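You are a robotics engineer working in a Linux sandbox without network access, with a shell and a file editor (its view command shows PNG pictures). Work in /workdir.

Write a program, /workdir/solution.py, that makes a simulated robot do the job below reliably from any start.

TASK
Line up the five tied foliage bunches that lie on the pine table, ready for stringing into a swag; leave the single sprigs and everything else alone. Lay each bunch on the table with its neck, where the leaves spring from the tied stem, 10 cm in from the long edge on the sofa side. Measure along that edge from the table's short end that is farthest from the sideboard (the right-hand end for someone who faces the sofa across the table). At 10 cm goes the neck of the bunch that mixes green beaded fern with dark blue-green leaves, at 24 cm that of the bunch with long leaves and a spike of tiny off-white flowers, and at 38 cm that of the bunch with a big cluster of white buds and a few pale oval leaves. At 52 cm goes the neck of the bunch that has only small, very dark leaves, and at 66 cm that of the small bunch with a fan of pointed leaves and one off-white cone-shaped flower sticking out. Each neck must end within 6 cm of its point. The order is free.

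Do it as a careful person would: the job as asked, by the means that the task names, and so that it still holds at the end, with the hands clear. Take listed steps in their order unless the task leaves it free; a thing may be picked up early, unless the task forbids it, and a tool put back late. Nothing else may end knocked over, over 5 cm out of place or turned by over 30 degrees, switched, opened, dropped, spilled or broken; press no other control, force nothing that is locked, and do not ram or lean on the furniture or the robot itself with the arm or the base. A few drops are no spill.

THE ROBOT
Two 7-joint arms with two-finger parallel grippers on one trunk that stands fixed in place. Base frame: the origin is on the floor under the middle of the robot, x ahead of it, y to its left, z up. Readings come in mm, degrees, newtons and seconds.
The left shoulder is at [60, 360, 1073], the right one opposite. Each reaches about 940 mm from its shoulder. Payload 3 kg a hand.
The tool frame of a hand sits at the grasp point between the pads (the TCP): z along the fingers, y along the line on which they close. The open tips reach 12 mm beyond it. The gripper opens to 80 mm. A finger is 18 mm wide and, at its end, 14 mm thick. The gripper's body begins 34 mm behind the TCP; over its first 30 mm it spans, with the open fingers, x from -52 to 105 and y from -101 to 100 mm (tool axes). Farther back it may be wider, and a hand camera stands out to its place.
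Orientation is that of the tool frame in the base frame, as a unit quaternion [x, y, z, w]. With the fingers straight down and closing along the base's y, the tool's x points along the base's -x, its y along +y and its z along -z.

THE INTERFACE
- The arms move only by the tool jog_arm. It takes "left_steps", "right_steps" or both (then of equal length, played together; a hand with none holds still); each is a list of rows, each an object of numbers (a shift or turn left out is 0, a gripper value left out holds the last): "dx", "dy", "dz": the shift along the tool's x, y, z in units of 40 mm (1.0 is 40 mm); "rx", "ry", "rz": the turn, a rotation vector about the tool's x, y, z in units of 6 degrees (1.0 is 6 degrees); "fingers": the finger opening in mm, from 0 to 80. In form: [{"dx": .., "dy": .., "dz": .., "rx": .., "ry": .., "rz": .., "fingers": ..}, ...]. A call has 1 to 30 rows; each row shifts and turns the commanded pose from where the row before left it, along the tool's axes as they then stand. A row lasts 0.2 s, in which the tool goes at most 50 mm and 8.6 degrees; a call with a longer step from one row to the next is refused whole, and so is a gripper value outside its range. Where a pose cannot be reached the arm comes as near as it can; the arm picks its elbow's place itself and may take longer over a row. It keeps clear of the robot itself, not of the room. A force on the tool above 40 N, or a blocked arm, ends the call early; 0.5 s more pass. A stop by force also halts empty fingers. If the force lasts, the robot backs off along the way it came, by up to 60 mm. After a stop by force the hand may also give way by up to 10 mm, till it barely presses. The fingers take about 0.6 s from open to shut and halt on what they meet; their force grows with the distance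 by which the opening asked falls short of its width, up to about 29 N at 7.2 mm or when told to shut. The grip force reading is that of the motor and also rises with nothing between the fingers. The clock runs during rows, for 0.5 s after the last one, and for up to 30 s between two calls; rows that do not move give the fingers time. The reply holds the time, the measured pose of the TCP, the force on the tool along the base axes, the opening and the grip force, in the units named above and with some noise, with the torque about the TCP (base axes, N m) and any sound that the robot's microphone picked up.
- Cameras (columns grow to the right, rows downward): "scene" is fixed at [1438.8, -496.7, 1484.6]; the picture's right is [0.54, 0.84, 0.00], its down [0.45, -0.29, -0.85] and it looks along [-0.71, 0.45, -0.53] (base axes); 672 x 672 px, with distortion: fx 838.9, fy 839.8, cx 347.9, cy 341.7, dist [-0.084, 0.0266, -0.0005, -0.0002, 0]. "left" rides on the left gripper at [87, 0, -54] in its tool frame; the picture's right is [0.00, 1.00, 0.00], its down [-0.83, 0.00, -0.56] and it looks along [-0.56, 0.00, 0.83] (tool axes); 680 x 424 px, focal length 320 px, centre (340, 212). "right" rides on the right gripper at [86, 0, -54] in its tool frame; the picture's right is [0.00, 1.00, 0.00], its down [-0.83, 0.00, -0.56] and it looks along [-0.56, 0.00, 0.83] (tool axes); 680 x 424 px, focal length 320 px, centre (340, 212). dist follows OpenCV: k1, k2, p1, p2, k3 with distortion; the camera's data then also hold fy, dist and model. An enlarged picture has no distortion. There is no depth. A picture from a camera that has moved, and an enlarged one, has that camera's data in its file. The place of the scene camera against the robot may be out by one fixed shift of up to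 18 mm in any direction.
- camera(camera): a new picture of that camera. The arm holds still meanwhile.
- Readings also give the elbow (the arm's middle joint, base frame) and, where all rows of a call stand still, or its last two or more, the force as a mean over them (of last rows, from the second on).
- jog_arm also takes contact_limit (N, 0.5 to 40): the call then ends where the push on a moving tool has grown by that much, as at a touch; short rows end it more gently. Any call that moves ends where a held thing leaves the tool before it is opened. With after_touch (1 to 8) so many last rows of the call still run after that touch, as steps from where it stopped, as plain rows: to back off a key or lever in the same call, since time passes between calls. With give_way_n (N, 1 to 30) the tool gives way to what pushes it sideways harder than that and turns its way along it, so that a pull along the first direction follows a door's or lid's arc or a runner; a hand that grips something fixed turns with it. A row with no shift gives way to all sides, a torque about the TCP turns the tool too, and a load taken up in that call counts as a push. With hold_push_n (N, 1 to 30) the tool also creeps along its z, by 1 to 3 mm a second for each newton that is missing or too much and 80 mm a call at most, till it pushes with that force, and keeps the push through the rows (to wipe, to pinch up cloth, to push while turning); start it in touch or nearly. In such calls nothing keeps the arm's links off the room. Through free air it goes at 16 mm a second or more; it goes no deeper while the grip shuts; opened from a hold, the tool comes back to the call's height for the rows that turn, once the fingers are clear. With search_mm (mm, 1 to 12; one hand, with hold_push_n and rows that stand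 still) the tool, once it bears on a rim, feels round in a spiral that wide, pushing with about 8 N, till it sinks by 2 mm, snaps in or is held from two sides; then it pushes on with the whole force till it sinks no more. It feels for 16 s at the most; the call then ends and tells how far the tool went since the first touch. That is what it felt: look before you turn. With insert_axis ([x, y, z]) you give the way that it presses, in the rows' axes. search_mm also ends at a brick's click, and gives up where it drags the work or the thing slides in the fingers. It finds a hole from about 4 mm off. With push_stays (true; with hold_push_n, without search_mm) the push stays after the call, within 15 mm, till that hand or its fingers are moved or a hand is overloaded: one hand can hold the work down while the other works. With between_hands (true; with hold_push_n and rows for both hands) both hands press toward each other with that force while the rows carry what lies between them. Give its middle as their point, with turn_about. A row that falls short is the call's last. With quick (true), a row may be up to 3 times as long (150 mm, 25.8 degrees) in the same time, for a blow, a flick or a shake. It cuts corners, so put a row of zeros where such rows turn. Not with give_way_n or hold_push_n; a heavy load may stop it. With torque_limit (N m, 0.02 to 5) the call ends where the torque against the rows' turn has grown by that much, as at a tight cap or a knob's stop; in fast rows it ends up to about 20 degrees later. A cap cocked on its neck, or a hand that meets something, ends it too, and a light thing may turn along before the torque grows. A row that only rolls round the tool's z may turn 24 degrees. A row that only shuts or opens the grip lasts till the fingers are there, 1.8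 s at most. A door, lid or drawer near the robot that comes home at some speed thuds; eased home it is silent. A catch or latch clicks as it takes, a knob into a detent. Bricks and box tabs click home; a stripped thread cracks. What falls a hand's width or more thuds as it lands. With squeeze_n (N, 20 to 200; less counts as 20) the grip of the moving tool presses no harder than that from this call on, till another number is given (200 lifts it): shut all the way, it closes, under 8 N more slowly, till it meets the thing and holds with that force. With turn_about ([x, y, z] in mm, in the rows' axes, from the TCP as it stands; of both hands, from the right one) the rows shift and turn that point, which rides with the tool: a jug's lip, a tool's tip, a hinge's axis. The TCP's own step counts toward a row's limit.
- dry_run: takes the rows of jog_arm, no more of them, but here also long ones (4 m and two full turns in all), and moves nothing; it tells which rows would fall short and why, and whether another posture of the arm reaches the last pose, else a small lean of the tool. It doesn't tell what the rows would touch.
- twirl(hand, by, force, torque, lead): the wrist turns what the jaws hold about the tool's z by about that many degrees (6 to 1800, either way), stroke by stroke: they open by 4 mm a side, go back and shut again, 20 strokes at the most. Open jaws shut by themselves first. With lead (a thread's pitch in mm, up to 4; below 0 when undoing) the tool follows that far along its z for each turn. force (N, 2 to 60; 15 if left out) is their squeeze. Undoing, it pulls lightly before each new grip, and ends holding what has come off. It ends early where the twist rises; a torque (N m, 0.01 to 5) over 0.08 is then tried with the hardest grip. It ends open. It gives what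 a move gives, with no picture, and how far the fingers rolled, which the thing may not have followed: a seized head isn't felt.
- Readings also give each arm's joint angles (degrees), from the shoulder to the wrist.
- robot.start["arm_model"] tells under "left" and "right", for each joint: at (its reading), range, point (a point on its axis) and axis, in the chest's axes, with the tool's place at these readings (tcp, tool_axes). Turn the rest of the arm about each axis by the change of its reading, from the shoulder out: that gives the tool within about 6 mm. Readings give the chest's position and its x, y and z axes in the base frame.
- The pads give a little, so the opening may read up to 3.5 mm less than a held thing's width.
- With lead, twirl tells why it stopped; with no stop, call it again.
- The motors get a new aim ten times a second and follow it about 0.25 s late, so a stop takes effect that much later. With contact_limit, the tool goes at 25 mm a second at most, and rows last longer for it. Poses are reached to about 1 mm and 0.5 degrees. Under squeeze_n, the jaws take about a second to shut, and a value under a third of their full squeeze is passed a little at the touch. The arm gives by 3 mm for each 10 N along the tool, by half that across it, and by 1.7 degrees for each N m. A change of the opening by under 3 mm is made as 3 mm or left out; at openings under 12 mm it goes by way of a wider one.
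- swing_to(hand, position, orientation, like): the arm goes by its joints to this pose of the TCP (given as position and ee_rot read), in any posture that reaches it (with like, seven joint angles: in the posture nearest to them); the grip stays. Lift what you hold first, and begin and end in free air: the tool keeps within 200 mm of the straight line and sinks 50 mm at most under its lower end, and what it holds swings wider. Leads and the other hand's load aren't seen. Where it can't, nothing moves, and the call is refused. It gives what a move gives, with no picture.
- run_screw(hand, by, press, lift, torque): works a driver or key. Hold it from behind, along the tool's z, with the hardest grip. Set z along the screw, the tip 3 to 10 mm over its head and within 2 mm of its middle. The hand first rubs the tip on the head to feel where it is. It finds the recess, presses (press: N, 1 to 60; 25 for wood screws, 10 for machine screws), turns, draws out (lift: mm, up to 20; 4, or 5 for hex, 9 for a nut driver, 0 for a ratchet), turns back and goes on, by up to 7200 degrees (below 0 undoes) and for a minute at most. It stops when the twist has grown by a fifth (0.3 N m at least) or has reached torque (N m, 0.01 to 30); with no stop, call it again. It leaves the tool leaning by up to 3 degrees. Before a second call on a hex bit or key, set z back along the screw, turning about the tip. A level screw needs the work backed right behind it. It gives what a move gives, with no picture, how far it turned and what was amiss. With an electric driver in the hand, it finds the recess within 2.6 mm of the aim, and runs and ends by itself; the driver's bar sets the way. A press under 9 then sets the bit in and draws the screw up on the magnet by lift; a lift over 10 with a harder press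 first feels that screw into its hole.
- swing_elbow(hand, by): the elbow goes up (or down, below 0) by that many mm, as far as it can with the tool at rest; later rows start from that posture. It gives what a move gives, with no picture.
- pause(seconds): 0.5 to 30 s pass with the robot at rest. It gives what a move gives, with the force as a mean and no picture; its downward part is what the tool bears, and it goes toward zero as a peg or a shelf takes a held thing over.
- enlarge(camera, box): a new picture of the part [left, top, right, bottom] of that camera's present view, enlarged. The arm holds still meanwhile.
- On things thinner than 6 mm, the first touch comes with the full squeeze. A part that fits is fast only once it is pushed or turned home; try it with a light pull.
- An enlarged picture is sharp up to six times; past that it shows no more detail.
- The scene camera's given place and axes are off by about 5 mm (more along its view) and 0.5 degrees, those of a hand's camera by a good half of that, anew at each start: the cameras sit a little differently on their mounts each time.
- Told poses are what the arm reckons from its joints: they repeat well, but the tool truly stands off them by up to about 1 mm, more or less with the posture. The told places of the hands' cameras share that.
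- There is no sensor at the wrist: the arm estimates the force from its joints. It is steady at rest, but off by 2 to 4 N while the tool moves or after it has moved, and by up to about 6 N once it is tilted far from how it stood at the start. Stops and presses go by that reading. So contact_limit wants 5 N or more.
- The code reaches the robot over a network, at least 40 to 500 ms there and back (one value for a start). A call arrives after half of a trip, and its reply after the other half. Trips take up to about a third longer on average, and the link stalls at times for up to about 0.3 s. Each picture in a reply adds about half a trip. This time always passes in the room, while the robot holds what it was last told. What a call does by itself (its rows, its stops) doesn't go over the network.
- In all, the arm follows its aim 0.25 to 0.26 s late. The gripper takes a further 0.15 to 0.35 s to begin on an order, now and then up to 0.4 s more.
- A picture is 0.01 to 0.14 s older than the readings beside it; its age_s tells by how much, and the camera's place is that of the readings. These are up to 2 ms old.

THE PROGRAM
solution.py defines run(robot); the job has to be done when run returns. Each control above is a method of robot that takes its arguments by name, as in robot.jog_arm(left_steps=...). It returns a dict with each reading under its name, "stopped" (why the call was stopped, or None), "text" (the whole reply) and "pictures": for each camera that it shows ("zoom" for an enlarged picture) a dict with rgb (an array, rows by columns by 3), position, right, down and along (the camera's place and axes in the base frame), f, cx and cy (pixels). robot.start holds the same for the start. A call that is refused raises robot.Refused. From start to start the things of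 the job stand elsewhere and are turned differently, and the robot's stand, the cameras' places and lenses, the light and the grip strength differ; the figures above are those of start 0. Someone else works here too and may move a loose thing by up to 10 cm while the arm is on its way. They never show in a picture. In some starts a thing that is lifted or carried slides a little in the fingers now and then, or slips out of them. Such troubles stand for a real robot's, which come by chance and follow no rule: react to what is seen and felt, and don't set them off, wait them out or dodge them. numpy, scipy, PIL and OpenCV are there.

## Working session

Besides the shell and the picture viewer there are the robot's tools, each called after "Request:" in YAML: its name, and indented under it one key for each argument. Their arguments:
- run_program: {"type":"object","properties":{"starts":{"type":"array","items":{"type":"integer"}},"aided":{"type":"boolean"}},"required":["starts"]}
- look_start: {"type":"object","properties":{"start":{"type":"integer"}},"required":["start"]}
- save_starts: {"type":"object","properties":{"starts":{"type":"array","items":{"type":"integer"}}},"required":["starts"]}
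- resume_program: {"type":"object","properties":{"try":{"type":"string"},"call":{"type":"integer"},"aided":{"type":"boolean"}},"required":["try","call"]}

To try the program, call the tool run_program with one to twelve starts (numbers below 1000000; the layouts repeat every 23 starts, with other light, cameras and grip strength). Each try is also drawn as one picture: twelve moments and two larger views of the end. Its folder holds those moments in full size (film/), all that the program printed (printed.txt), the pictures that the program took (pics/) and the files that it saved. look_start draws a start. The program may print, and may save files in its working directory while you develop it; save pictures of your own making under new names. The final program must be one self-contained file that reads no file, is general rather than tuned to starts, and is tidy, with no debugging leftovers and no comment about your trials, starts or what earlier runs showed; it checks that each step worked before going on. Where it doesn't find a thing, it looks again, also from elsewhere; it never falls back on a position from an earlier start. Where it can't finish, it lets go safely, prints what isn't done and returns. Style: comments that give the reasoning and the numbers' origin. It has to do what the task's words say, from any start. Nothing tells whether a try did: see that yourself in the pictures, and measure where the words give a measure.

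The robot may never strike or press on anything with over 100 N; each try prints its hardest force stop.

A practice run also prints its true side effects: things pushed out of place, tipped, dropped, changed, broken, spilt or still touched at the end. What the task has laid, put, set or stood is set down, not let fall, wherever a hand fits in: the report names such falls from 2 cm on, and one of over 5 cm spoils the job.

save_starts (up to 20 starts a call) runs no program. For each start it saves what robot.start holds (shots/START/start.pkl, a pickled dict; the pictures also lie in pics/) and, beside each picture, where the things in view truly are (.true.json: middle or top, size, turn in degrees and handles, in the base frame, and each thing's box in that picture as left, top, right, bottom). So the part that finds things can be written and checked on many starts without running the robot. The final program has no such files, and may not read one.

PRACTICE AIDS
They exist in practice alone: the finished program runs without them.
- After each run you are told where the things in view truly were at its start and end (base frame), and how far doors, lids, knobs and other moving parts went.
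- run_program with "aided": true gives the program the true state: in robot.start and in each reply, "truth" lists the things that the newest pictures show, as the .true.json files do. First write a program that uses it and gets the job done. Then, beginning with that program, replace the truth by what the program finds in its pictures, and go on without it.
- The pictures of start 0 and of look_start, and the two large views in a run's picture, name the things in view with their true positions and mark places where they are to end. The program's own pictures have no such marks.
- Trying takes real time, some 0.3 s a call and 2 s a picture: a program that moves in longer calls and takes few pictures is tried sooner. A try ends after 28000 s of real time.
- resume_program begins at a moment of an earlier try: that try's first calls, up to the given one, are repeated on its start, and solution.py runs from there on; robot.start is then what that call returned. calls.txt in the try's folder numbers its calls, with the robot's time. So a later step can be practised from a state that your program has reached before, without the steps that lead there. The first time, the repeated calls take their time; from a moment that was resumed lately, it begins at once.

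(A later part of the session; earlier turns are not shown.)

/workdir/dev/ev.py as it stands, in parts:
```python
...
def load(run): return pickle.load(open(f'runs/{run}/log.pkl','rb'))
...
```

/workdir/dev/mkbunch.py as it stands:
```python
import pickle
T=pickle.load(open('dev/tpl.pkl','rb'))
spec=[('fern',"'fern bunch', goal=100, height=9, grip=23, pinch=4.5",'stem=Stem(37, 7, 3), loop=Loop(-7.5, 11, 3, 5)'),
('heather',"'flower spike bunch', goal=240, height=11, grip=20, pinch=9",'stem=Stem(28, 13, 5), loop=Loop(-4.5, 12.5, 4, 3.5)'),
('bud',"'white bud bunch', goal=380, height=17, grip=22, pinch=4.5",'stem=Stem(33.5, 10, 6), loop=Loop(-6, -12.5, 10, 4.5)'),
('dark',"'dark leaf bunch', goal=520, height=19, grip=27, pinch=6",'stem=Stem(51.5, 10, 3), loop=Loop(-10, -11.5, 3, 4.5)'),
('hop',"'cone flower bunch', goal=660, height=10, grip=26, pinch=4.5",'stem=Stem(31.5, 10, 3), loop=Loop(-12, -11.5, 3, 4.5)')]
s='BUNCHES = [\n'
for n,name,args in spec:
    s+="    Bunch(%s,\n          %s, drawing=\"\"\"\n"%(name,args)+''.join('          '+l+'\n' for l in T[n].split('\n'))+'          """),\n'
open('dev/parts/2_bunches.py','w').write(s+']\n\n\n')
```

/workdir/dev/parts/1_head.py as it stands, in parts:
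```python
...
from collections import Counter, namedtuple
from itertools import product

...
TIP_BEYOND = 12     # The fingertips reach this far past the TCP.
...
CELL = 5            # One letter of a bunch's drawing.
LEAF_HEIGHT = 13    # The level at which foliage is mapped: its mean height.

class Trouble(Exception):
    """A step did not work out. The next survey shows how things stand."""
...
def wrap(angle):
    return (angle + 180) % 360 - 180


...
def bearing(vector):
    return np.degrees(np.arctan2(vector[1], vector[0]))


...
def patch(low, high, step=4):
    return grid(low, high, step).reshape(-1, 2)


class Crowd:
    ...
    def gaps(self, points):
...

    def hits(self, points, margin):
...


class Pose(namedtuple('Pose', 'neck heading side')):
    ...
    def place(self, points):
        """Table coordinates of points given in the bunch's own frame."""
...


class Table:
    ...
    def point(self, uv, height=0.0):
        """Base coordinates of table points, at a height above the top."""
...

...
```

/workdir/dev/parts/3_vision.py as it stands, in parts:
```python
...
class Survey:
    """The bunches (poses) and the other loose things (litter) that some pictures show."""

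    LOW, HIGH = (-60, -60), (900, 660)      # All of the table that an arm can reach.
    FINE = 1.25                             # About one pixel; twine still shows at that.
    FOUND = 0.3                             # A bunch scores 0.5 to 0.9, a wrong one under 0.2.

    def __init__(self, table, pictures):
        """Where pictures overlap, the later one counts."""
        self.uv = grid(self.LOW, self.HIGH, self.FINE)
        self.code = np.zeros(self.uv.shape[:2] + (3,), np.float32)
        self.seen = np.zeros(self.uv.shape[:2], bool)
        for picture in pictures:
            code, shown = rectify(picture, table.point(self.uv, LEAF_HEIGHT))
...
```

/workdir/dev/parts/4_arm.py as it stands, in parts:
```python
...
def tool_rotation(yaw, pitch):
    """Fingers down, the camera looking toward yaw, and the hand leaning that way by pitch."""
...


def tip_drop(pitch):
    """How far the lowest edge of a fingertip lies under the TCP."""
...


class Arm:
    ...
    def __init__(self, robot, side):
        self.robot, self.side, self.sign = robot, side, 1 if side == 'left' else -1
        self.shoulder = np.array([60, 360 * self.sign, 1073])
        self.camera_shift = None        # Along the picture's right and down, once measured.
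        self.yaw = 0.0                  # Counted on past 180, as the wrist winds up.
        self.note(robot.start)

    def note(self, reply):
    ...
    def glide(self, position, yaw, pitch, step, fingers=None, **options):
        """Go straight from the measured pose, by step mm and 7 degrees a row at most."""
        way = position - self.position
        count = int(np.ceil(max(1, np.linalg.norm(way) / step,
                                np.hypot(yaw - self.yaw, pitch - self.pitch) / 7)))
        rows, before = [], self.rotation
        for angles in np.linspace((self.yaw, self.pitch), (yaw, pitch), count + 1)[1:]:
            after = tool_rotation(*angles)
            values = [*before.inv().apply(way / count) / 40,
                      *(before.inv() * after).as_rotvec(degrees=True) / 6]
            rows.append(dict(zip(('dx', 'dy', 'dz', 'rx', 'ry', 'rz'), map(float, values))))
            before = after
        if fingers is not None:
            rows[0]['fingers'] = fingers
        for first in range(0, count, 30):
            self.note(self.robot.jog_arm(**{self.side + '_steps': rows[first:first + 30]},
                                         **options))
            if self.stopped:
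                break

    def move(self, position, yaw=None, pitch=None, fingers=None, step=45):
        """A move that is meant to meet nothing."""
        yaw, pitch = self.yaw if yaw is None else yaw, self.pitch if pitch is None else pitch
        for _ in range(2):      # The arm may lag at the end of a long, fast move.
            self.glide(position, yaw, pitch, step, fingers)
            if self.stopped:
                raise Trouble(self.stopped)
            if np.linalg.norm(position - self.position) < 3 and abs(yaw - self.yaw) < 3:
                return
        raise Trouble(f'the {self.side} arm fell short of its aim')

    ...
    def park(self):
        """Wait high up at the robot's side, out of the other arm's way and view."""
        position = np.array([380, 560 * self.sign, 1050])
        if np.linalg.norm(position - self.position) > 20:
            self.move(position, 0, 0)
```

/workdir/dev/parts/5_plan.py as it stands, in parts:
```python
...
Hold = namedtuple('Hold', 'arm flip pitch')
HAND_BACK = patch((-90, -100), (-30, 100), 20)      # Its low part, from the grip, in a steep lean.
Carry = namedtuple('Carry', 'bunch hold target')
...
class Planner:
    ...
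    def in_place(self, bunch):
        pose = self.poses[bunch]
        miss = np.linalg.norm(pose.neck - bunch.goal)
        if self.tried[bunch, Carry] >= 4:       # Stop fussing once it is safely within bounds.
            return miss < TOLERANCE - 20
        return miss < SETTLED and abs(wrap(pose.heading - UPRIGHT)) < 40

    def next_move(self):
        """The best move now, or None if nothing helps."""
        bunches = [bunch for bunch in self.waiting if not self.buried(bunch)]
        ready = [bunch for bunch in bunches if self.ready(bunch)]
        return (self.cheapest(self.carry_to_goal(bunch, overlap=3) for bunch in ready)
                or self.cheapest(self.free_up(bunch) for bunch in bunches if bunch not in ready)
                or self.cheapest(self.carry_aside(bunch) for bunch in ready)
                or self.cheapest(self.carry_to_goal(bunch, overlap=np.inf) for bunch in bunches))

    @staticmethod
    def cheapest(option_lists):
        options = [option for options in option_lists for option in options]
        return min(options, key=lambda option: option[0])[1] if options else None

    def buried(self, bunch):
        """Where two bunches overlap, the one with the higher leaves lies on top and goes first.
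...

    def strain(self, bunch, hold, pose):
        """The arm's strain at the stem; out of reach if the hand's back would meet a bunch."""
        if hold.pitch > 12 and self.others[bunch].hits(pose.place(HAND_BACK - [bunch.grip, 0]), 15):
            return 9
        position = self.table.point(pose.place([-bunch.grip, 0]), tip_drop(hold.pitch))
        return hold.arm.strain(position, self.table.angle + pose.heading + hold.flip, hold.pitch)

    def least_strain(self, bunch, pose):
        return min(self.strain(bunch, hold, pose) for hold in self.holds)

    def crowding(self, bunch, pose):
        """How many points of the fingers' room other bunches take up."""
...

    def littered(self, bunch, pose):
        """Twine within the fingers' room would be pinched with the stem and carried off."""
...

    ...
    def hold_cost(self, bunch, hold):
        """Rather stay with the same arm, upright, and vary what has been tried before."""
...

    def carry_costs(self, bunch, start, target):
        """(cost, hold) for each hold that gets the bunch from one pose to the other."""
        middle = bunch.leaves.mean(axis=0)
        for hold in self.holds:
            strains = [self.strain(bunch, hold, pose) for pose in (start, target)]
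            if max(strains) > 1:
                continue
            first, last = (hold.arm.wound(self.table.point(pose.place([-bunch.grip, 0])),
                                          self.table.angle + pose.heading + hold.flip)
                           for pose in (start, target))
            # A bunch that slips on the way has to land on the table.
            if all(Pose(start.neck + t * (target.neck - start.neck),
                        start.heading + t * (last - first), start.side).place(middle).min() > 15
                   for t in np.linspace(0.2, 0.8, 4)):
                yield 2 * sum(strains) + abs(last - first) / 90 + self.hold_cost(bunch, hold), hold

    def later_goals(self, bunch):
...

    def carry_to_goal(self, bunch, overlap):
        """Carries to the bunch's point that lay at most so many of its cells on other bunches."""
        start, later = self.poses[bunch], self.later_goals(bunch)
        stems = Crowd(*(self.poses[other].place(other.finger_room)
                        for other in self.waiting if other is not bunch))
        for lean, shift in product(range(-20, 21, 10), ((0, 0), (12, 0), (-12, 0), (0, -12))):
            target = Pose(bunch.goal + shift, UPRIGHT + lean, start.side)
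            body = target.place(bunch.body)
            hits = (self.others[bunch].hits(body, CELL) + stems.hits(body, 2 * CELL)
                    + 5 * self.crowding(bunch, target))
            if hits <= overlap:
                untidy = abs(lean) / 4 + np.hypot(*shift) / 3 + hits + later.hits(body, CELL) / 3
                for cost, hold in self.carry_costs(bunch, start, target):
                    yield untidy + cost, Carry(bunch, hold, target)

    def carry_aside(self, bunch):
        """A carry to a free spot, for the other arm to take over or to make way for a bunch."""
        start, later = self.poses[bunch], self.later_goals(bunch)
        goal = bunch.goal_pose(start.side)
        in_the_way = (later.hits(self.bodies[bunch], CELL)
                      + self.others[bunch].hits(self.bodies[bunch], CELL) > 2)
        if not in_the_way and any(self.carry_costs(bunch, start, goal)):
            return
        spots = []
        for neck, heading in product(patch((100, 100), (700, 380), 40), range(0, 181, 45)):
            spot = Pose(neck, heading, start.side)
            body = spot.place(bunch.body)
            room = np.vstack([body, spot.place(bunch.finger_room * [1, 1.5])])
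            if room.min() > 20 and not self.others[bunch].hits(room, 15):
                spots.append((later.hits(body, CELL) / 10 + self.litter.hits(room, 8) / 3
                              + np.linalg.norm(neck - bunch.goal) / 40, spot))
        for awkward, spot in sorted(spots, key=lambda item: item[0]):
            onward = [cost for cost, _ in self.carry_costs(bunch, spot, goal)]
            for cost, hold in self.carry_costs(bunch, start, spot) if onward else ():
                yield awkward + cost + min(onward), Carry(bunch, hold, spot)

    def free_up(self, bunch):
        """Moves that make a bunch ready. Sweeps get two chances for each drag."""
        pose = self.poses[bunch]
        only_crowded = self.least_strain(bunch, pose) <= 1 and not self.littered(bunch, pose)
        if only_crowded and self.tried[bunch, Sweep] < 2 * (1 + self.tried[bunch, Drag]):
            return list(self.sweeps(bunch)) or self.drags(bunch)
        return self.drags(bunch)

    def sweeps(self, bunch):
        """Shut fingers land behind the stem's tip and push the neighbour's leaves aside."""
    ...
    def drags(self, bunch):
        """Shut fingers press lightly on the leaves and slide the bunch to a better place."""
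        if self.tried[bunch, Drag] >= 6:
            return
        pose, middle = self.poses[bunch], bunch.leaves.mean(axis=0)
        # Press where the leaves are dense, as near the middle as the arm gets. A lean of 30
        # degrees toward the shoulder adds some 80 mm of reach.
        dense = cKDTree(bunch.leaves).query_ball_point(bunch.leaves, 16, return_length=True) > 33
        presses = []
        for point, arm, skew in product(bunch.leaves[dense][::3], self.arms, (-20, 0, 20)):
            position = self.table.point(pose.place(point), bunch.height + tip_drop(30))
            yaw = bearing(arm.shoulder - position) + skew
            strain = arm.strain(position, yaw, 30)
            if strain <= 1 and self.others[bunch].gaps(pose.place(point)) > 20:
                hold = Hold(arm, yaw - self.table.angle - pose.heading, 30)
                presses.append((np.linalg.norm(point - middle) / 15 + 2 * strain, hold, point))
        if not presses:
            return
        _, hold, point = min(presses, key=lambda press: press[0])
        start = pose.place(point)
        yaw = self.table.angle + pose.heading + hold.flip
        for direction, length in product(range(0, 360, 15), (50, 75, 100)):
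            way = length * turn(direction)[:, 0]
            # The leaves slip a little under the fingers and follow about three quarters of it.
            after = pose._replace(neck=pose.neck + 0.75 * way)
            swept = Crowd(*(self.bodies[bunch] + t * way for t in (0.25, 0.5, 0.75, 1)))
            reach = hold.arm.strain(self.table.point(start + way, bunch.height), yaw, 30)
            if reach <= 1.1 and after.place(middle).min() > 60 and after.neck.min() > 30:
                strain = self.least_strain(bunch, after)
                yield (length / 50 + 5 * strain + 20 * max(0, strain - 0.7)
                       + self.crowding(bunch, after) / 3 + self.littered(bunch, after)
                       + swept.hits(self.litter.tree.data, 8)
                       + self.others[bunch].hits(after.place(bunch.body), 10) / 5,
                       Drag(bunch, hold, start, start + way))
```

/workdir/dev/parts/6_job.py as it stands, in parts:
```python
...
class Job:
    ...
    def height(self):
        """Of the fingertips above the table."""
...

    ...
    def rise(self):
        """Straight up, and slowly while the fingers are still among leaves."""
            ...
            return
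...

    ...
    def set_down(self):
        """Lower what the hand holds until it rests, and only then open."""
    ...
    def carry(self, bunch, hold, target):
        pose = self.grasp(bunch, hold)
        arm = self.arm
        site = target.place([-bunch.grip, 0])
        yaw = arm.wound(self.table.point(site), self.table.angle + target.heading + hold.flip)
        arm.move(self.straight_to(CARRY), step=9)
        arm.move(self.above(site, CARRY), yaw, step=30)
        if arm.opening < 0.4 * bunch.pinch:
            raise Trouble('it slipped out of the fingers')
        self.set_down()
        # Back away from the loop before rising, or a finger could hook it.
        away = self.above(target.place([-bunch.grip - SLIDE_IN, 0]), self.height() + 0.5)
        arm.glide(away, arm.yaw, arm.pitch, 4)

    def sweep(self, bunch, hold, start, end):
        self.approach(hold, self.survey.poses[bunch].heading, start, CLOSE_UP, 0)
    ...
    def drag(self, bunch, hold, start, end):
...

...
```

```bash
cd /workdir && for s in 3 8; do uniq -c runs/013_start$s/printed.txt | head -24; done; grep -n "" runs/013_start8/calls.txt | sed -n '88,104p' | cut -c1-260; python3 - <<'E'
import pickle
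st=pickle.load(open('/workdir/shots/8/start.pkl','rb'))
for j in st['arm_model']['left'].items(): print(str(j)[:900])
E
```

```text
      1    cal right [-2.8 -0.3] 715.5 720.0 [291.  82.] -44.7
      1 Carry: cone flower bunch, right arm
      1    fit 0.86 (3.4 2.2 0) (-1.6 1.2 0) f0 p0 h0.5 w4.6
      1 Sweep: white bud bunch, right arm
      1 Carry: white bud bunch, right arm
      1    fit 0.89 (2.9 -1.0 0) (-2.1 -0.4 0) f0 p6 h0.1 w4.1
      1    cal left [1.9 2.7] 720.0 720.4 [292.  82.] -44.7
      1 Drag: flower spike bunch, left arm
      1   That did not work: the left arm fell short of its aim
      1 Drag: flower spike bunch, left arm
      1   That did not work: the left arm fell short of its aim
      1 Drag: flower spike bunch, left arm
      1   That did not work: the left arm fell short of its aim
      1 Drag: flower spike bunch, left arm
      1   That did not work: the left arm fell short of its aim
      1 Drag: flower spike bunch, left arm
      1   That did not work: the left arm fell short of its aim
      1 Carry: fern bunch, left arm
      1    fit 0.80 (-2.7 -2.0 0) (1.9 -0.2 2) f180 p0 h1.4 w4.9
      1 Carry: flower spike bunch, left arm
      1  f180 p0 h119.6 w24.1
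     29   That did not work: the left arm fell short of its aim
      1 Stopped: the left arm fell short of its aim
      1 Done: the neck of the fern bunch is 4 mm from its point
      1    cal right [ 0. -1.] 727.5 720.1 [218. 156.] -45.0
      1    survey bud 0.36 (-3.9 -1.9 0)
      1 Carry: cone flower bunch, right arm
      1    fit 0.86 (-1.4 -5.7 0) (3.0 -0.1 -5) f0 p0 h1.6 w5.2
      1 Sweep: white bud bunch, right arm
      1 Carry: white bud bunch, right arm
      1    fit 0.78 (-2.6 -0.5 0) (1.6 -0.4 -3) f0 p6 h0.2 w4.5
      1    cal left [-1.4 -0.3] 720.1 720.2 [219. 156.] -45.0
      1 Drag: flower spike bunch, left arm
     35   That did not work: the left arm fell short of its aim
      1 Stopped: the left arm fell short of its aim
      1 NOT DONE: the neck of the fern bunch is 82 mm from its point
      1 NOT DONE: the neck of the flower spike bunch is 161 mm from its point
      1 Done: the neck of the white bud bunch is 4 mm from its point
      1 NOT DONE: the neck of the dark leaf bunch is 268 mm from its point
      1 Done: the neck of the cone flower bunch is 6 mm from its point
88:88 145.3 s camera
89:89 146.3 s jog_arm
90:90 147.4 s jog_arm
91:91 150.6 s jog_arm
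92:92 150.6 s enlarge
93:93 150.7 s enlarge
94:94 152.9 s jog_arm
95:95 152.9 s enlarge
96:96 153.0 s enlarge
97:97 164.0 s jog_arm
98:98 165.1 s jog_arm
99:99 169.2 s jog_arm
100:100 170.0 s jog_arm
101:101 171.2 s jog_arm
102:102 172.1 s jog_arm
103:103 172.9 s jog_arm
104:104 173.6 s jog_arm
('at', [6.57, 2.22, 2.47, 138.26, -0.15, 39.53, 9.14])
('range', [[-164.0, 164.0], [-99.0, 99.0], [-164.0, 164.0], [6.0, 174.0], [-164.0, 164.0], [-33.0, 179.0], [-209.0, 119.0]])
('point', [[60.0, 360.0, 0.0], [60.0, 360.0, 0.0], [72.1, 358.6, 315.8], [153.6, 345.6, 312.6], [457.7, 296.9, 68.9], [457.7, 296.9, 68.9], [544.6, 282.9, -38.1]])
('axis', [[0.0, 0.0, -1.0], [0.1144, 0.9934, 0.0], [-0.0384, 0.0044, -0.9993], [0.1571, 0.9876, -0.0017], [-0.6283, 0.1013, 0.7713], [0.159, 0.9873, 0.0], [0.0, 0.0, 1.0]])
('slides', [False, False, False, False, False, False, False])
('tcp', [544.6, 282.8, -138.1])
('tool_axes', [[-1.0, 0.0001, 0.0], [0.0001, 1.0, 0.0], [0.0, 0.0, -1.0]])
```

View /workdir/runs/013_start8/film.png

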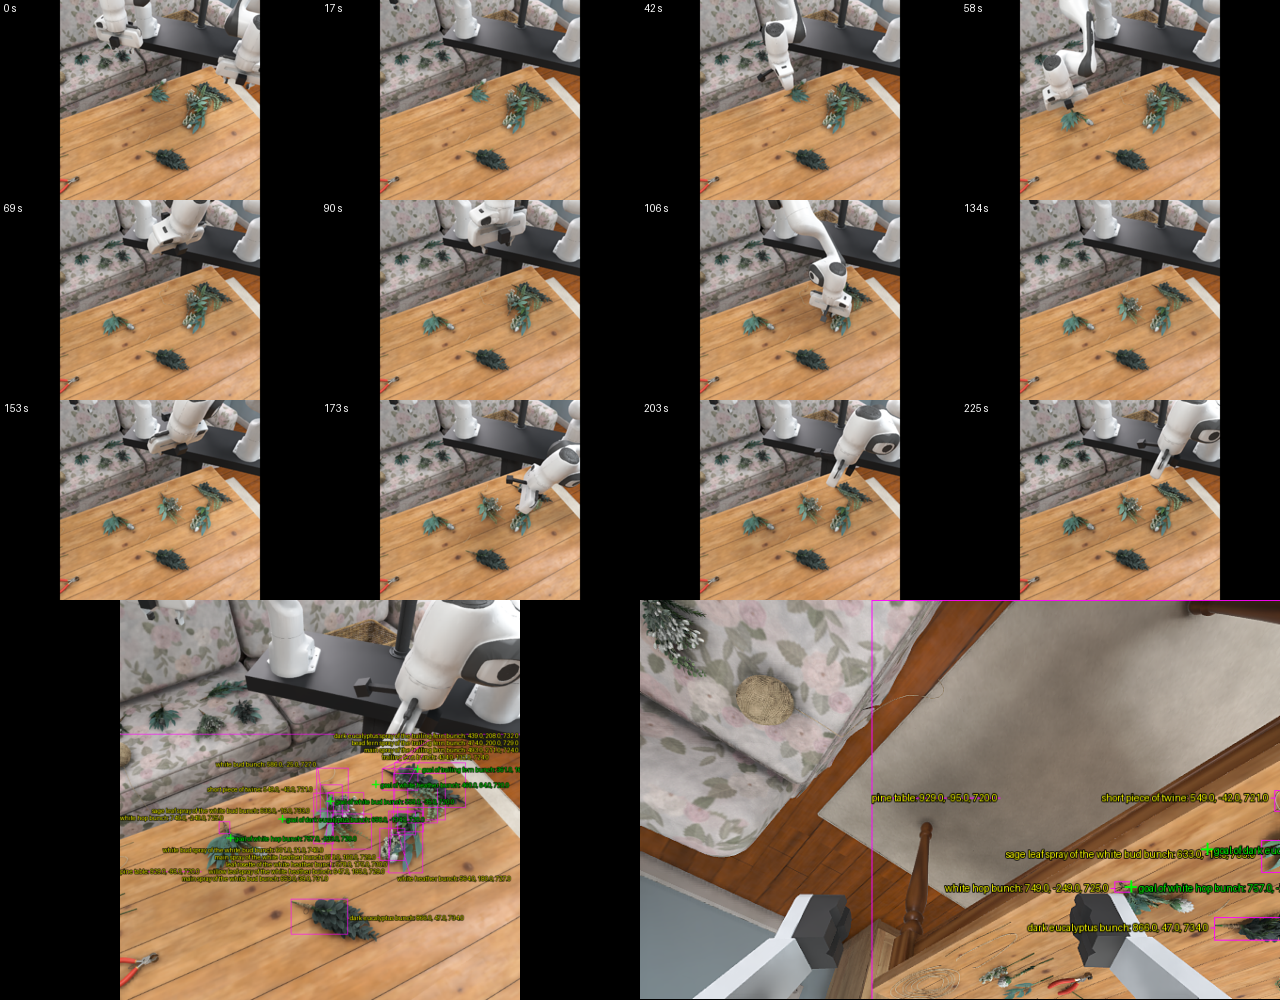

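```bash
cd /workdir && python3 - <<'E'
def sub(f,*pairs):
    s=open(f).read()
    for a,b in pairs:
        assert a in s,(f,a)
        s=s.replace(a,b)
    open(f,'w').write(s)
open('dev/sub.py','w').write('''def sub(f,*pairs):
    s=open(f).read()
    for a,b in pairs:
        assert a in s,(f,a)
        s=s.replace(a,b)
    open(f,'w').write(s)
''')
sub('dev/mkbunch.py',("goal=100, height=9","goal=100, height=10"),("goal=240, height=11","goal=240, height=9"),("goal=660, height=10","goal=660, height=11"))
sub('dev/parts/4_arm.py',
("""        self.note(robot.start)
""","""        self.tangled = False            # It has fallen short, so a joint may be at its end.
        self.rest = np.array([380, 560 * self.sign, 1050])      # High up at the robot's side.
        self.note(robot.start)
"""),
("""    def strain(self""","""    def most_lean(self, position):
        \"\"\"Near the shoulder the forearm is steep, and a leaning hand would come into line with
        it, where the wrist flips over. This keeps 30 degrees between them at table height.\"\"\"
        return max(0, (np.linalg.norm((position - self.shoulder)[:2]) - 500) / 9)

    def strain(self"""),
("""        count = int(np.ceil(max(1, np.linalg.norm(way) / step,
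                                np.hypot(yaw - self.yaw, pitch - self.pitch) / 7)))
        rows, before = [], self.rotation
        for angles in np.linspace((self.yaw, self.pitch), (yaw, pitch), count + 1)[1:]:
            after = tool_rotation(*angles)
""","""        skew = (tool_rotation(self.yaw, self.pitch).inv() * self.rotation).as_rotvec()
        angle = np.hypot(yaw - self.yaw, pitch - self.pitch) + np.degrees(np.linalg.norm(skew))
        count = int(np.ceil(max(1, np.linalg.norm(way) / step, angle / 7)))
        rows, before = [], self.rotation
        for *angles, rest in np.linspace((self.yaw, self.pitch, 1), (yaw, pitch, 0), count + 1)[1:]:
            after = tool_rotation(*angles) * Rotation.from_rotvec(rest * skew)
"""),
("""        raise Trouble(f'the {self.side} arm fell""","""        self.tangled = True
        raise Trouble(f'the {self.side} arm fell"""),
("""        \"\"\"Wait high up at the robot's side, out of the other arm's way and view.\"\"\"
        position = np.array([380, 560 * self.sign, 1050])
        if np.linalg.norm(position - self.position) > 20:
            self.move(position, 0, 0)
""","""        \"\"\"Wait out of the other arm's way and view; a tangled arm regains its first posture.\"\"\"
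        if self.tangled:
            self.tangled = False
            self.note(self.robot.swing_to(
                hand=self.side, position=self.rest.tolist(),
                orientation=tool_rotation(0, 0).as_quat().tolist(),
                like=[float(angle) for angle in self.robot.start[self.side + '_joint angles']]))
            self.yaw = wrap(self.yaw)
        elif np.linalg.norm(self.rest - self.position) > 20:
            self.move(self.rest, 0, 0)
"""))
sub('dev/parts/5_plan.py',
("HAND_BACK = patch((-90, -100), (-30, 100), 20)      # Its low part, from the grip, in a steep lean.","HAND_BACK = patch((-70, -100), (-30, 100), 20)      # From the grip: the part that comes so low."),
("""        \"\"\"The arm's strain at the stem; out of reach if the hand's back would meet a bunch.\"\"\"
        if hold.pitch > 12 and self.others[bunch].hits(pose.place(HAND_BACK - [bunch.grip, 0]), 15):
            return 9
        position = self.table.point(pose.place([-bunch.grip, 0]), tip_drop(hold.pitch))
""","""        position = self.table.point(pose.place([-bunch.grip, 0]), tip_drop(hold.pitch))
        if hold.pitch > hold.arm.most_lean(position):
            return np.inf
"""),
("""                yield 2 * sum(strains) + abs(last - first) / 90 + self.hold_cost(bunch, hold), hold
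""","""                cost = 2 * sum(strains) + abs(last - first) / 90 + self.hold_cost(bunch, hold)
                for pose in (start, target) if hold.pitch > 12 else ():
                    cost += self.others[bunch].hits(pose.place(HAND_BACK - [bunch.grip, 0]), 10)
                yield cost, hold
"""),
("""        bunches = [bunch for bunch in self.waiting if not self.buried(bunch)]
        ready = [bunch for bunch in bunches if self.ready(bunch)]
        return (self.cheapest(self.carry_to_goal(bunch, overlap=3) for bunch in ready)
                or self.cheapest(self.free_up(bunch) for bunch in bunches if bunch not in ready)
                or self.cheapest(self.carry_aside(bunch) for bunch in ready)
                or self.cheapest(self.carry_to_goal(bunch, overlap=np.inf) for bunch in bunches))

    @staticmethod
    def cheapest(option_lists):
        options = [option for options in option_lists for option in options]
        return min(options, key=lambda option: option[0])[1] if options else None
""","""        on_top = [bunch for bunch in self.waiting if not self.buried(bunch)]
        ready = [bunch for bunch in self.waiting if self.ready(bunch)]
        top_ready = [bunch for bunch in on_top if bunch in ready]
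        top_stuck = [bunch for bunch in on_top if bunch not in ready]
        # From the surest kind of move to the last resort.
        for moves, bunches in ((self.carries_home, top_ready), (self.sweeps, top_stuck),
                               (self.carries_home, ready), (self.carries_aside, top_ready),
                               (self.drags, top_stuck), (self.carries_aside, ready),
                               (partial(self.carries_home, overlap=np.inf), self.waiting)):
            options = [option for bunch in bunches for option in moves(bunch)]
            if options:
                return min(options, key=lambda option: option[0])[1]
        return None
"""),
("def carry_to_goal(self, bunch, overlap):","def carries_home(self, bunch, overlap=3):"),
("def carry_aside(","def carries_aside("),
("\"\"\"A carry to a free spot","\"\"\"Carries to a free spot"),
("""    def free_up(self, bunch):
        \"\"\"Moves that make a bunch ready. Sweeps get two chances for each drag.\"\"\"
        pose = self.poses[bunch]
        only_crowded = self.least_strain(bunch, pose) <= 1 and not self.littered(bunch, pose)
        if only_crowded and self.tried[bunch, Sweep] < 2 * (1 + self.tried[bunch, Drag]):
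            return list(self.sweeps(bunch)) or self.drags(bunch)
        return self.drags(bunch)

""",""),
("""        pose = self.poses[bunch]
        fingers = patch""","""        pose = self.poses[bunch]
        # Sweeping gets two chances for each drag.
        if not self.crowding(bunch, pose) or self.tried[bunch, Sweep] > 1 + 2 * self.tried[bunch, Drag]:
            return
        fingers = patch"""),
("""            position = self.table.point(pose.place(point), bunch.height + tip_drop(30))
            yaw = bearing(arm.shoulder - position) + skew
            strain = arm.strain(position, yaw, 30)
            if strain <= 1 and self.others[bunch].gaps(pose.place(point)) > 20:
                hold = Hold(arm, yaw - self.table.angle - pose.heading, 30)
""","""            position = self.table.point(pose.place(point), LEAF_TOP + TIP_BEYOND)
            yaw, pitch = bearing(arm.shoulder - position) + skew, min(30, arm.most_lean(position))
            strain = arm.strain(position, yaw, pitch)
            if strain <= 1 and self.others[bunch].gaps(pose.place(point)) > 20:
                hold = Hold(arm, yaw - self.table.angle - pose.heading, pitch)
"""),
("""            reach = hold.arm.strain(self.table.point(start + way, bunch.height), yaw, 30)
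""","""            end = self.table.point(start + way, LEAF_TOP + TIP_BEYOND)
            reach = hold.arm.strain(end, yaw, hold.pitch)
"""))
sub('dev/parts/1_head.py',("from itertools","from functools import partial\nfrom itertools"),("LEAF_HEIGHT = 13 ","LEAF_TOP = 30\nLEAF_HEIGHT = 13 "))
sub('dev/parts/3_vision.py',("FOUND = 0.3 ","FOUND = 0.22"))
sub('dev/parts/6_job.py',("""            self.set_down()
        self.rise()

    def report""","""            self.set_down()
        self.rise()
        if self.arm.tangled:
            self.arm.park()

    def report"""))
E
python3 dev/mkbunch.py; python3 dev/t6.py; dev/build.sh dev
```

```text
0 ho:r da:lF6 bu:lSW bu:lF fe:lF he:l  0s
1 ho:r da:lF24(508,100,70) bu:lSW bu:lF fe:lF he:l  0s
2 ho:r fe:r(100,100,100) da:lF24 bu:lSW bu:lF he:lF  0s
3 ho:r bu:rSW bu:r6 fe:r he:r da:lF24(460,100,45) da:r  1s
4 ho:r bu:rSW bu:r6 fe:r he:r da:lDR(0,-75) da:r  0s
5 ho:r bu:rSW bu:r6 fe:r he:r da:lDR(0,-75) da:r  0s
6 ho:r da:r bu:rSW bu:r6 fe:r he:r  0s
7 ho:r bu:rSW bu:r fe:r he:r da:l(460,100,45) da:r  1s
8 ho:r bu:rSW bu:r6 fe:r he:r da:lDR(-86,-50) da:lDR(-100,0) da:lF  0s
9 ho:r da:r bu:rSW bu:r6 fe:r he:r  0s
10 ho:r da:lF24(508,100,70) bu:lSW bu:lF fe:lF he:l  0s
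11 ho:r bu:rSW bu:r fe:r he:r da:lDR(-86,-50) da:lDR(-53,-53) da:r  1s
12 ho:r bu:rSW bu:r6 fe:r he:r da:rDR(0,-75) da:r  0s
13 ho:r bu:rSW bu:r fe:r he:r da:lDR(-70,-70) da:r  0s
14 ho:r da:r bu:rSW bu:r fe:r he:r  0s
15 ho:r da:r bu:rSW bu:r fe:r he:r  0s
16 ho:r da:r bu:rSW bu:r6 fe:r he:r  0s
17 ho:r da:r fe:r(100,100,100) bu:rSW bu:r6 he:r  0s
18 ho:r da:lF24(508,100,70) bu:lSW bu:lF he:l fe:lF  0s
19 ho:r bu:rSW bu:r fe:r he:r da:lDR(-50,-86) da:lDR(-72,-19) da:r  0s
20 ho:r da:lF24(508,100,70) bu:lSW bu:lF fe:lF he:l  0s
21 ho:r da:r bu:rSW bu:r6 fe:r he:r  0s
22 ho:r bu:rSW bu:r6 fe:r he:r da:lDR(-100,0) da:l  0s
```

Request:
run_program:
  starts: [3,8]
  aided: true

```text
start 3: the program ran to its end; ended at 1045 s after 554 calls; force stops 0; side effects: none; picture: runs/014_start3/film.png
truly, at the start (base frame, mm): white hop bunch middle [687.0, -202.0, 725.0], turned 170.0 degrees; pine table top [1000.0, -165.0, 720.0], turned 135.0 degrees; dark eucalyptus bunch middle [875.0, 52.0, 734.0], turned 76.0 degrees; white bud bunch middle [645.0, 49.0, 729.0], turned 135.0 degrees; trailing fern bunch middle [504.0, 62.0, 724.0], turned 135.0 degrees; white heather bunch middle [636.0, 97.0, 727.0], turned 135.0 degrees; dark eucalyptus spray of the trailing fern bunch middle [510.0, 137.0, 732.0], turned to 1.3 degrees (shut 0.0, open 30.0); bead fern spray of the trailing fern bunch middle [545.0, 130.0, 728.0], turned to -0.4 degrees (shut 0.0, open 30.0); main spray of the trailing fern bunch middle [564.0, 140.0, 724.0], turned to 1.3 degrees (shut 0.0, open 30.0); white hop spray of the white hop bunch middle [603.0, -168.0, 732.0], turned to -0.6 degrees (shut 0.0, open 30.0); sage leaf spray of the white bud bunch middle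 [610.0, 80.0, 736.0], turned to 0.4 degrees (shut 0.0, open 30.0); main spray of the white bud bunch middle [553.0, 65.0, 731.0], turned to 3.7 degrees (shut 0.0, open 30.0); leaf rosette of the white heather bunch middle [649.0, 89.0, 730.0], turned to -0.8 degrees (shut 0.0, open 30.0); white bud spray of the white bud bunch middle [599.0, 32.0, 738.0], turned to -4.8 degrees (shut 0.0, open 30.0); willow leaf spray of the white hop bunch middle [661.0, -149.0, 730.0], turned to -0.4 degrees (shut 0.0, open 30.0); main spray of the white hop bunch middle [668.0, -150.0, 725.0], turned to 0.5 degrees (shut 0.0, open 30.0)
truly, at the end (base frame, mm): white hop bunch middle [827.0, -319.0, 725.0], turned 82.0 degrees; pine table top [1000.0, -165.0, 720.0], turned 135.0 degrees; dark eucalyptus bunch middle [875.0, 52.0, 734.0], turned 76.0 degrees; white bud bunch middle [660.0, -98.0, 727.0], turned 6.0 degrees; trailing fern bunch middle [443.0, 106.0, 724.0], turned 120.0 degrees; white heather bunch middle [562.0, -12.0, 727.0], turned -171.0 degrees; white bud spray of the white bud bunch middle [678.0, -53.0, 740.0], turned to -4.7 degrees (shut 0.0, open 30.0); main spray of the white bud bunch middle [731.0, -37.0, 731.0], turned to 1.5 degrees (shut 0.0, open 30.0); sage leaf spray of the white bud bunch middle [708.0, -91.0, 733.0], turned to -0.7 degrees (shut 0.0, open 30.0); main spray of the white heather bunch middle [647.0, 33.0, 729.0], turned to -0.3 degrees (shut 0.0, open 30.0); leaf rosette of the white heather bunch middle [576.0, -7.0, 730.0], turned to -1.2 degrees (shut 0.0, open 30.0); willow leaf spray of the white heather bunch middle [613.0, 55.0, 728.0], turned to -0.2 degrees (shut 0.0, open 30.0); short piece of twine middle [619.0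, -113.0, 721.0]; twine offcut middle [887.0, -102.0, 721.0]; dark eucalyptus spray of the dark eucalyptus bunch middle [919.0, 40.0, 736.0], turned to -2.0 degrees (shut 0.0, open 30.0); main spray of the trailing fern bunch middle [520.0, 167.0, 724.0], turned to 1.3 degrees (shut 0.0, open 30.0)
truly, parts that move: dark eucalyptus spray of the trailing fern bunch turns from 0 (shut) to 30 (open) degrees: 1.3 at the start, -1.7 to 2.6 on the way, 1.3 at the end; bead fern spray of the trailing fern bunch turns from 0 (shut) to 30 (open) degrees: -0.4 at the start, -2.8 to -0 on the way, -0.4 at the end; main spray of the trailing fern bunch turns from 0 (shut) to 30 (open) degrees: 1.3 at the start, -4.4 to 1.7 on the way, 1.3 at the end; white hop spray of the white hop bunch turns from 0 (shut) to 30 (open) degrees: -0.6 at the start, -2.3 to -0.6 on the way, -1.1 at the end; sage leaf spray of the white bud bunch turns from 0 (shut) to 30 (open) degrees: 0.4 at the start, -0.7 to 1.1 on the way, -0.7 at the end; main spray of the white bud bunch turns from 0 (shut) to 30 (open) degrees: 3.7 at the start, -0.9 to 3.7 on the way, 1.5 at the end; leaf rosette of the white heather bunch turns from 0 (shut) to 30 (open) degrees: -0.8 at the start, -2.4 to -0.8 on the way, -1.2 at the end; white bud spray of the white bud bunch turns from 0 (shut) to 30 (open) degrees: -4.8 at the start, -4.8 to -3.5 on the way, -4.7 at the end

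Carry: dark leaf bunch, left arm
 f180 p30 h314.9 w24.4
  That did not work: the left arm fell short of its aim
   survey hop 0.78 (4.7 12.7 -3)
Carry: dark leaf bunch, left arm
 f180 p18 h310.4 w24.1
  That did not work: the left arm fell short of its aim
   survey hop 0.77 (4.7 12.7 -3)
Carry: dark leaf bunch, left arm
 f180 p24 h312.1 w24.4
  That did not work: the left arm fell short of its aim
   survey hop 0.77 (4.6 10.2 -2)
Carry: dark leaf bunch, left arm
 f180 p30 h317.4 w23.8
  That did not work: the left arm fell short of its aim
Carry: dark leaf bunch, left arm
 f180 p18 h308.1 w24.4
  That did not work: the left arm fell short of its aim
   survey hop 0.78 (4.7 12.7 -3)
Carry: dark leaf bunch, left arm
 f180 p24 h313.0 w24.4
  That did not work: the left arm fell short of its aim
   survey hop 0.77 (4.6 10.2 -2)
Carry: dark leaf bunch, left arm
 f180 p30 h314.1 w24.4
  That did not work: the left arm fell short of its aim
   survey hop 0.78 (4.7 12.7 -3)
Carry: dark leaf bunch, left arm
 f180 p18 h306.6 w24.1
  That did not work: the left arm fell short of its aim
   survey hop 0.78 (4.7 12.7 -3)
Carry: dark leaf bunch, left arm
 f180 p24 h313.8 w23.5
  That did not work: the left arm fell short of its aim
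Carry: dark leaf bunch, left arm
 f180 p30 h316.7 w24.1
  That did not work: the left arm fell short of its aim
Carry: dark leaf bunch, left arm
 f180 p18 h312.5 w24.1
  That did not work: the left arm fell short of its aim
   survey hop 0.77 (4.7 12.7 -3)
Carry: dark leaf bunch, left arm
 f180 p24 h316.0 w23.5
  That did not work: the left arm fell short of its aim
   survey hop 0.77 (4.6 10.2 -2)
Carry: dark leaf bunch, left arm
 f180 p30 h315.6 w24.4
  That did not work: the left arm fell short of its aim
   survey hop 0.78 (4.7 12.7 -3)
Carry: dark leaf bunch, left arm
 f180 p18 h296.1 w24.1
  That did not work: the left arm fell short of its aim
   survey hop 0.77 (4.7 12.7 -3)
Carry: dark leaf bunch, left arm
 f180 p24 h313.5 w23.5
  That did not work: the left arm fell short of its aim
   survey hop 0.76 (4.6 10.2 -2)
Carry: dark leaf bunch, left arm
 f180 p30 h316.8 w23.5
  That did not work: the left arm fell short of its aim
Done: the neck of the fern bunch is 2 mm from its point
Done: the neck of the flower spike bunch is 2 mm from its point
Done: the neck of the white bud bunch is 6 mm from its point
NOT DONE: the neck of the dark leaf bunch is 293 mm from its point
Done: the neck of the cone flower bunch is 9 mm from its point

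start 8: the program ran to its end; ended at 381 s after 227 calls; force stops 0; side effects: none; picture: runs/014_start8/film.png
truly, at the start (base frame, mm): white hop bunch middle [580.0, -127.0, 725.0], turned 168.0 degrees; pine table top [929.0, -95.0, 720.0], turned 135.0 degrees; dark eucalyptus bunch middle [866.0, 47.0, 734.0], turned 171.0 degrees; white bud bunch middle [575.0, 119.0, 729.0], turned 135.0 degrees; trailing fern bunch middle [434.0, 132.0, 724.0], turned 135.0 degrees; white heather bunch middle [565.0, 168.0, 727.0], turned 135.0 degrees; main spray of the trailing fern bunch middle [493.0, 211.0, 724.0], turned to 1.3 degrees (shut 0.0, open 30.0); bead fern spray of the trailing fern bunch middle [474.0, 200.0, 728.0], turned to -0.4 degrees (shut 0.0, open 30.0); sage leaf spray of the white bud bunch middle [539.0, 151.0, 736.0], turned to 0.4 degrees (shut 0.0, open 30.0); dark eucalyptus spray of the trailing fern bunch middle [439.0, 208.0, 732.0], turned to 1.3 degrees (shut 0.0, open 30.0); leaf rosette of the white heather bunch middle [578.0, 160.0, 730.0], turned to -0.8 degrees (shut 0.0, open 30.0); main spray of the white bud bunch middle [483.0, 135.0, 731.0], turned to 3.7 degrees (shut 0.0, open 30.0); willow leaf spray of the white heather bunch middle [650.0, 166.0, 728.0], turned to -0.2 degrees (shut 0.0, open 30.0); white bud spray of the white bud bunch middle [528.0, 103.0, 738.0], turned to -4.8 degrees (shut 0.0, open 30.0); main spray of the white heather bunch middle [652.0, 126.0, 729.0], turned to -0.3 degrees (shut 0.0, open 30.0); white hop spray of the white hop bunch middle [497.0, -89.0, 732.0], turned to -0.7 degrees (shut 0.0, open 30.0)
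truly, at the end (base frame, mm): white hop bunch middle [752.0, -250.0, 725.0], turned 82.0 degrees; pine table top [929.0, -95.0, 720.0], turned 135.0 degrees; dark eucalyptus bunch middle [788.0, 68.0, 734.0], turned -174.0 degrees; white bud bunch middle [587.0, -26.0, 727.0], turned 8.0 degrees; trailing fern bunch middle [367.0, 177.0, 724.0], turned 119.0 degrees; white heather bunch middle [488.0, 61.0, 727.0], turned -172.0 degrees; white bud spray of the white bud bunch middle [602.0, 20.0, 740.0], turned to -4.7 degrees (shut 0.0, open 30.0); sage leaf spray of the white bud bunch middle [634.0, -17.0, 733.0], turned to -0.6 degrees (shut 0.0, open 30.0); main spray of the white bud bunch middle [655.0, 39.0, 731.0], turned to 1.6 degrees (shut 0.0, open 30.0); short piece of twine middle [612.0, -47.0, 721.0]; main spray of the white heather bunch middle [573.0, 105.0, 729.0], turned to -0.3 degrees (shut 0.0, open 30.0); leaf rosette of the white heather bunch middle [502.0, 66.0, 730.0], turned to -1.2 degrees (shut 0.0, open 30.0); willow leaf spray of the white heather bunch middle [540.0, 127.0, 728.0], turned to -0.2 degrees (shut 0.0, open 30.0); dark eucalyptus spray of the dark eucalyptus bunch middle [785.0, 113.0, 736.0], turned to -2.0 degrees (shut 0.0, open 30.0); main spray of the dark eucalyptus bunch middle [780.0, 145.0, 729.0], turned to -0.0 degrees (shut 0.0, open 30.0); twine offcut middle [816.0, -31.0, 721.0]
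truly, parts that move: main spray of the trailing fern bunch turns from 0 (shut) to 30 (open) degrees: 1.3 at the start, -3 to 3.5 on the way, 1.2 at the end; bead fern spray of the trailing fern bunch turns from 0 (shut) to 30 (open) degrees: -0.4 at the start, -2.4 to 0.8 on the way, -0.4 at the end; sage leaf spray of the white bud bunch turns from 0 (shut) to 30 (open) degrees: 0.4 at the start, -0.6 to 1.2 on the way, -0.6 at the end; dark eucalyptus spray of the trailing fern bunch turns from 0 (shut) to 30 (open) degrees: 1.3 at the start, -0.9 to 1.4 on the way, 1.2 at the end; leaf rosette of the white heather bunch turns from 0 (shut) to 30 (open) degrees: -0.8 at the start, -2.5 to -0.8 on the way, -1.2 at the end; main spray of the white bud bunch turns from 0 (shut) to 30 (open) degrees: 3.7 at the start, -0.9 to 3.7 on the way, 1.6 at the end; willow leaf spray of the white heather bunch turns from 0 (shut) to 30 (open) degrees: -0.2 at the start, -5.8 to 0.4 on the way, -0.2 at the end; white bud spray of the white bud bunch turns from 0 (shut) to 30 (open) degrees: -4.8 at the start, -4.8 to -3.5 on the way, -4.7 at the end
   cal right [-0.1 -1.6] 722.7 720.2 [219. 156.] -45.0
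Carry: cone flower bunch, right arm
   fit 0.88 (-1.6 -5.9 0) (1.8 0.1 -5) f0 p0 h1.2 w4.9
   survey hop 0.80 (5.8 9.6 -3)
Sweep: white bud bunch, right arm
Carry: white bud bunch, right arm
   fit 0.77 (-1.2 1.3 0) (0.6 -1.1 -3) f0 p6 h-0.1 w4.5
   survey hop 0.79 (5.8 9.6 -3)
Carry: fern bunch, right arm
   fit 0.88 (-1.7 -3.0 -1) (1.1 -1.5 1) f0 p0 h0.7 w4.9
   survey hop 0.79 (5.8 9.6 -3)
Carry: flower spike bunch, right arm
   fit 0.76 (0.9 0.1 0) (0.2 -0.5 0) f0 p0 h0.5 w9.1
   survey hop 0.80 (5.8 9.6 -3)
   cal left [-1.1 -0.5] 720.2 720.3 [219. 156.] -45.0
Drag: dark leaf bunch, left arm
  That did not work: the left arm fell short of its aim
Drag: dark leaf bunch, left arm
  That did not work: the left arm fell short of its aim
Drag: dark leaf bunch, left arm
  That did not work: the left arm fell short of its aim
Drag: dark leaf bunch, left arm
  That did not work: the left arm fell short of its aim
Drag: dark leaf bunch, left arm
  That did not work: the left arm fell short of its aim
Drag: dark leaf bunch, left arm
  That did not work: the left arm fell short of its aim
Done: the neck of the fern bunch is 7 mm from its point
Done: the neck of the flower spike bunch is 5 mm from its point
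Done: the neck of the white bud bunch is 4 mm from its point
NOT DONE: the neck of the dark leaf bunch is 236 mm from its point
Done: the neck of the cone flower bunch is 5 mm from its point
```

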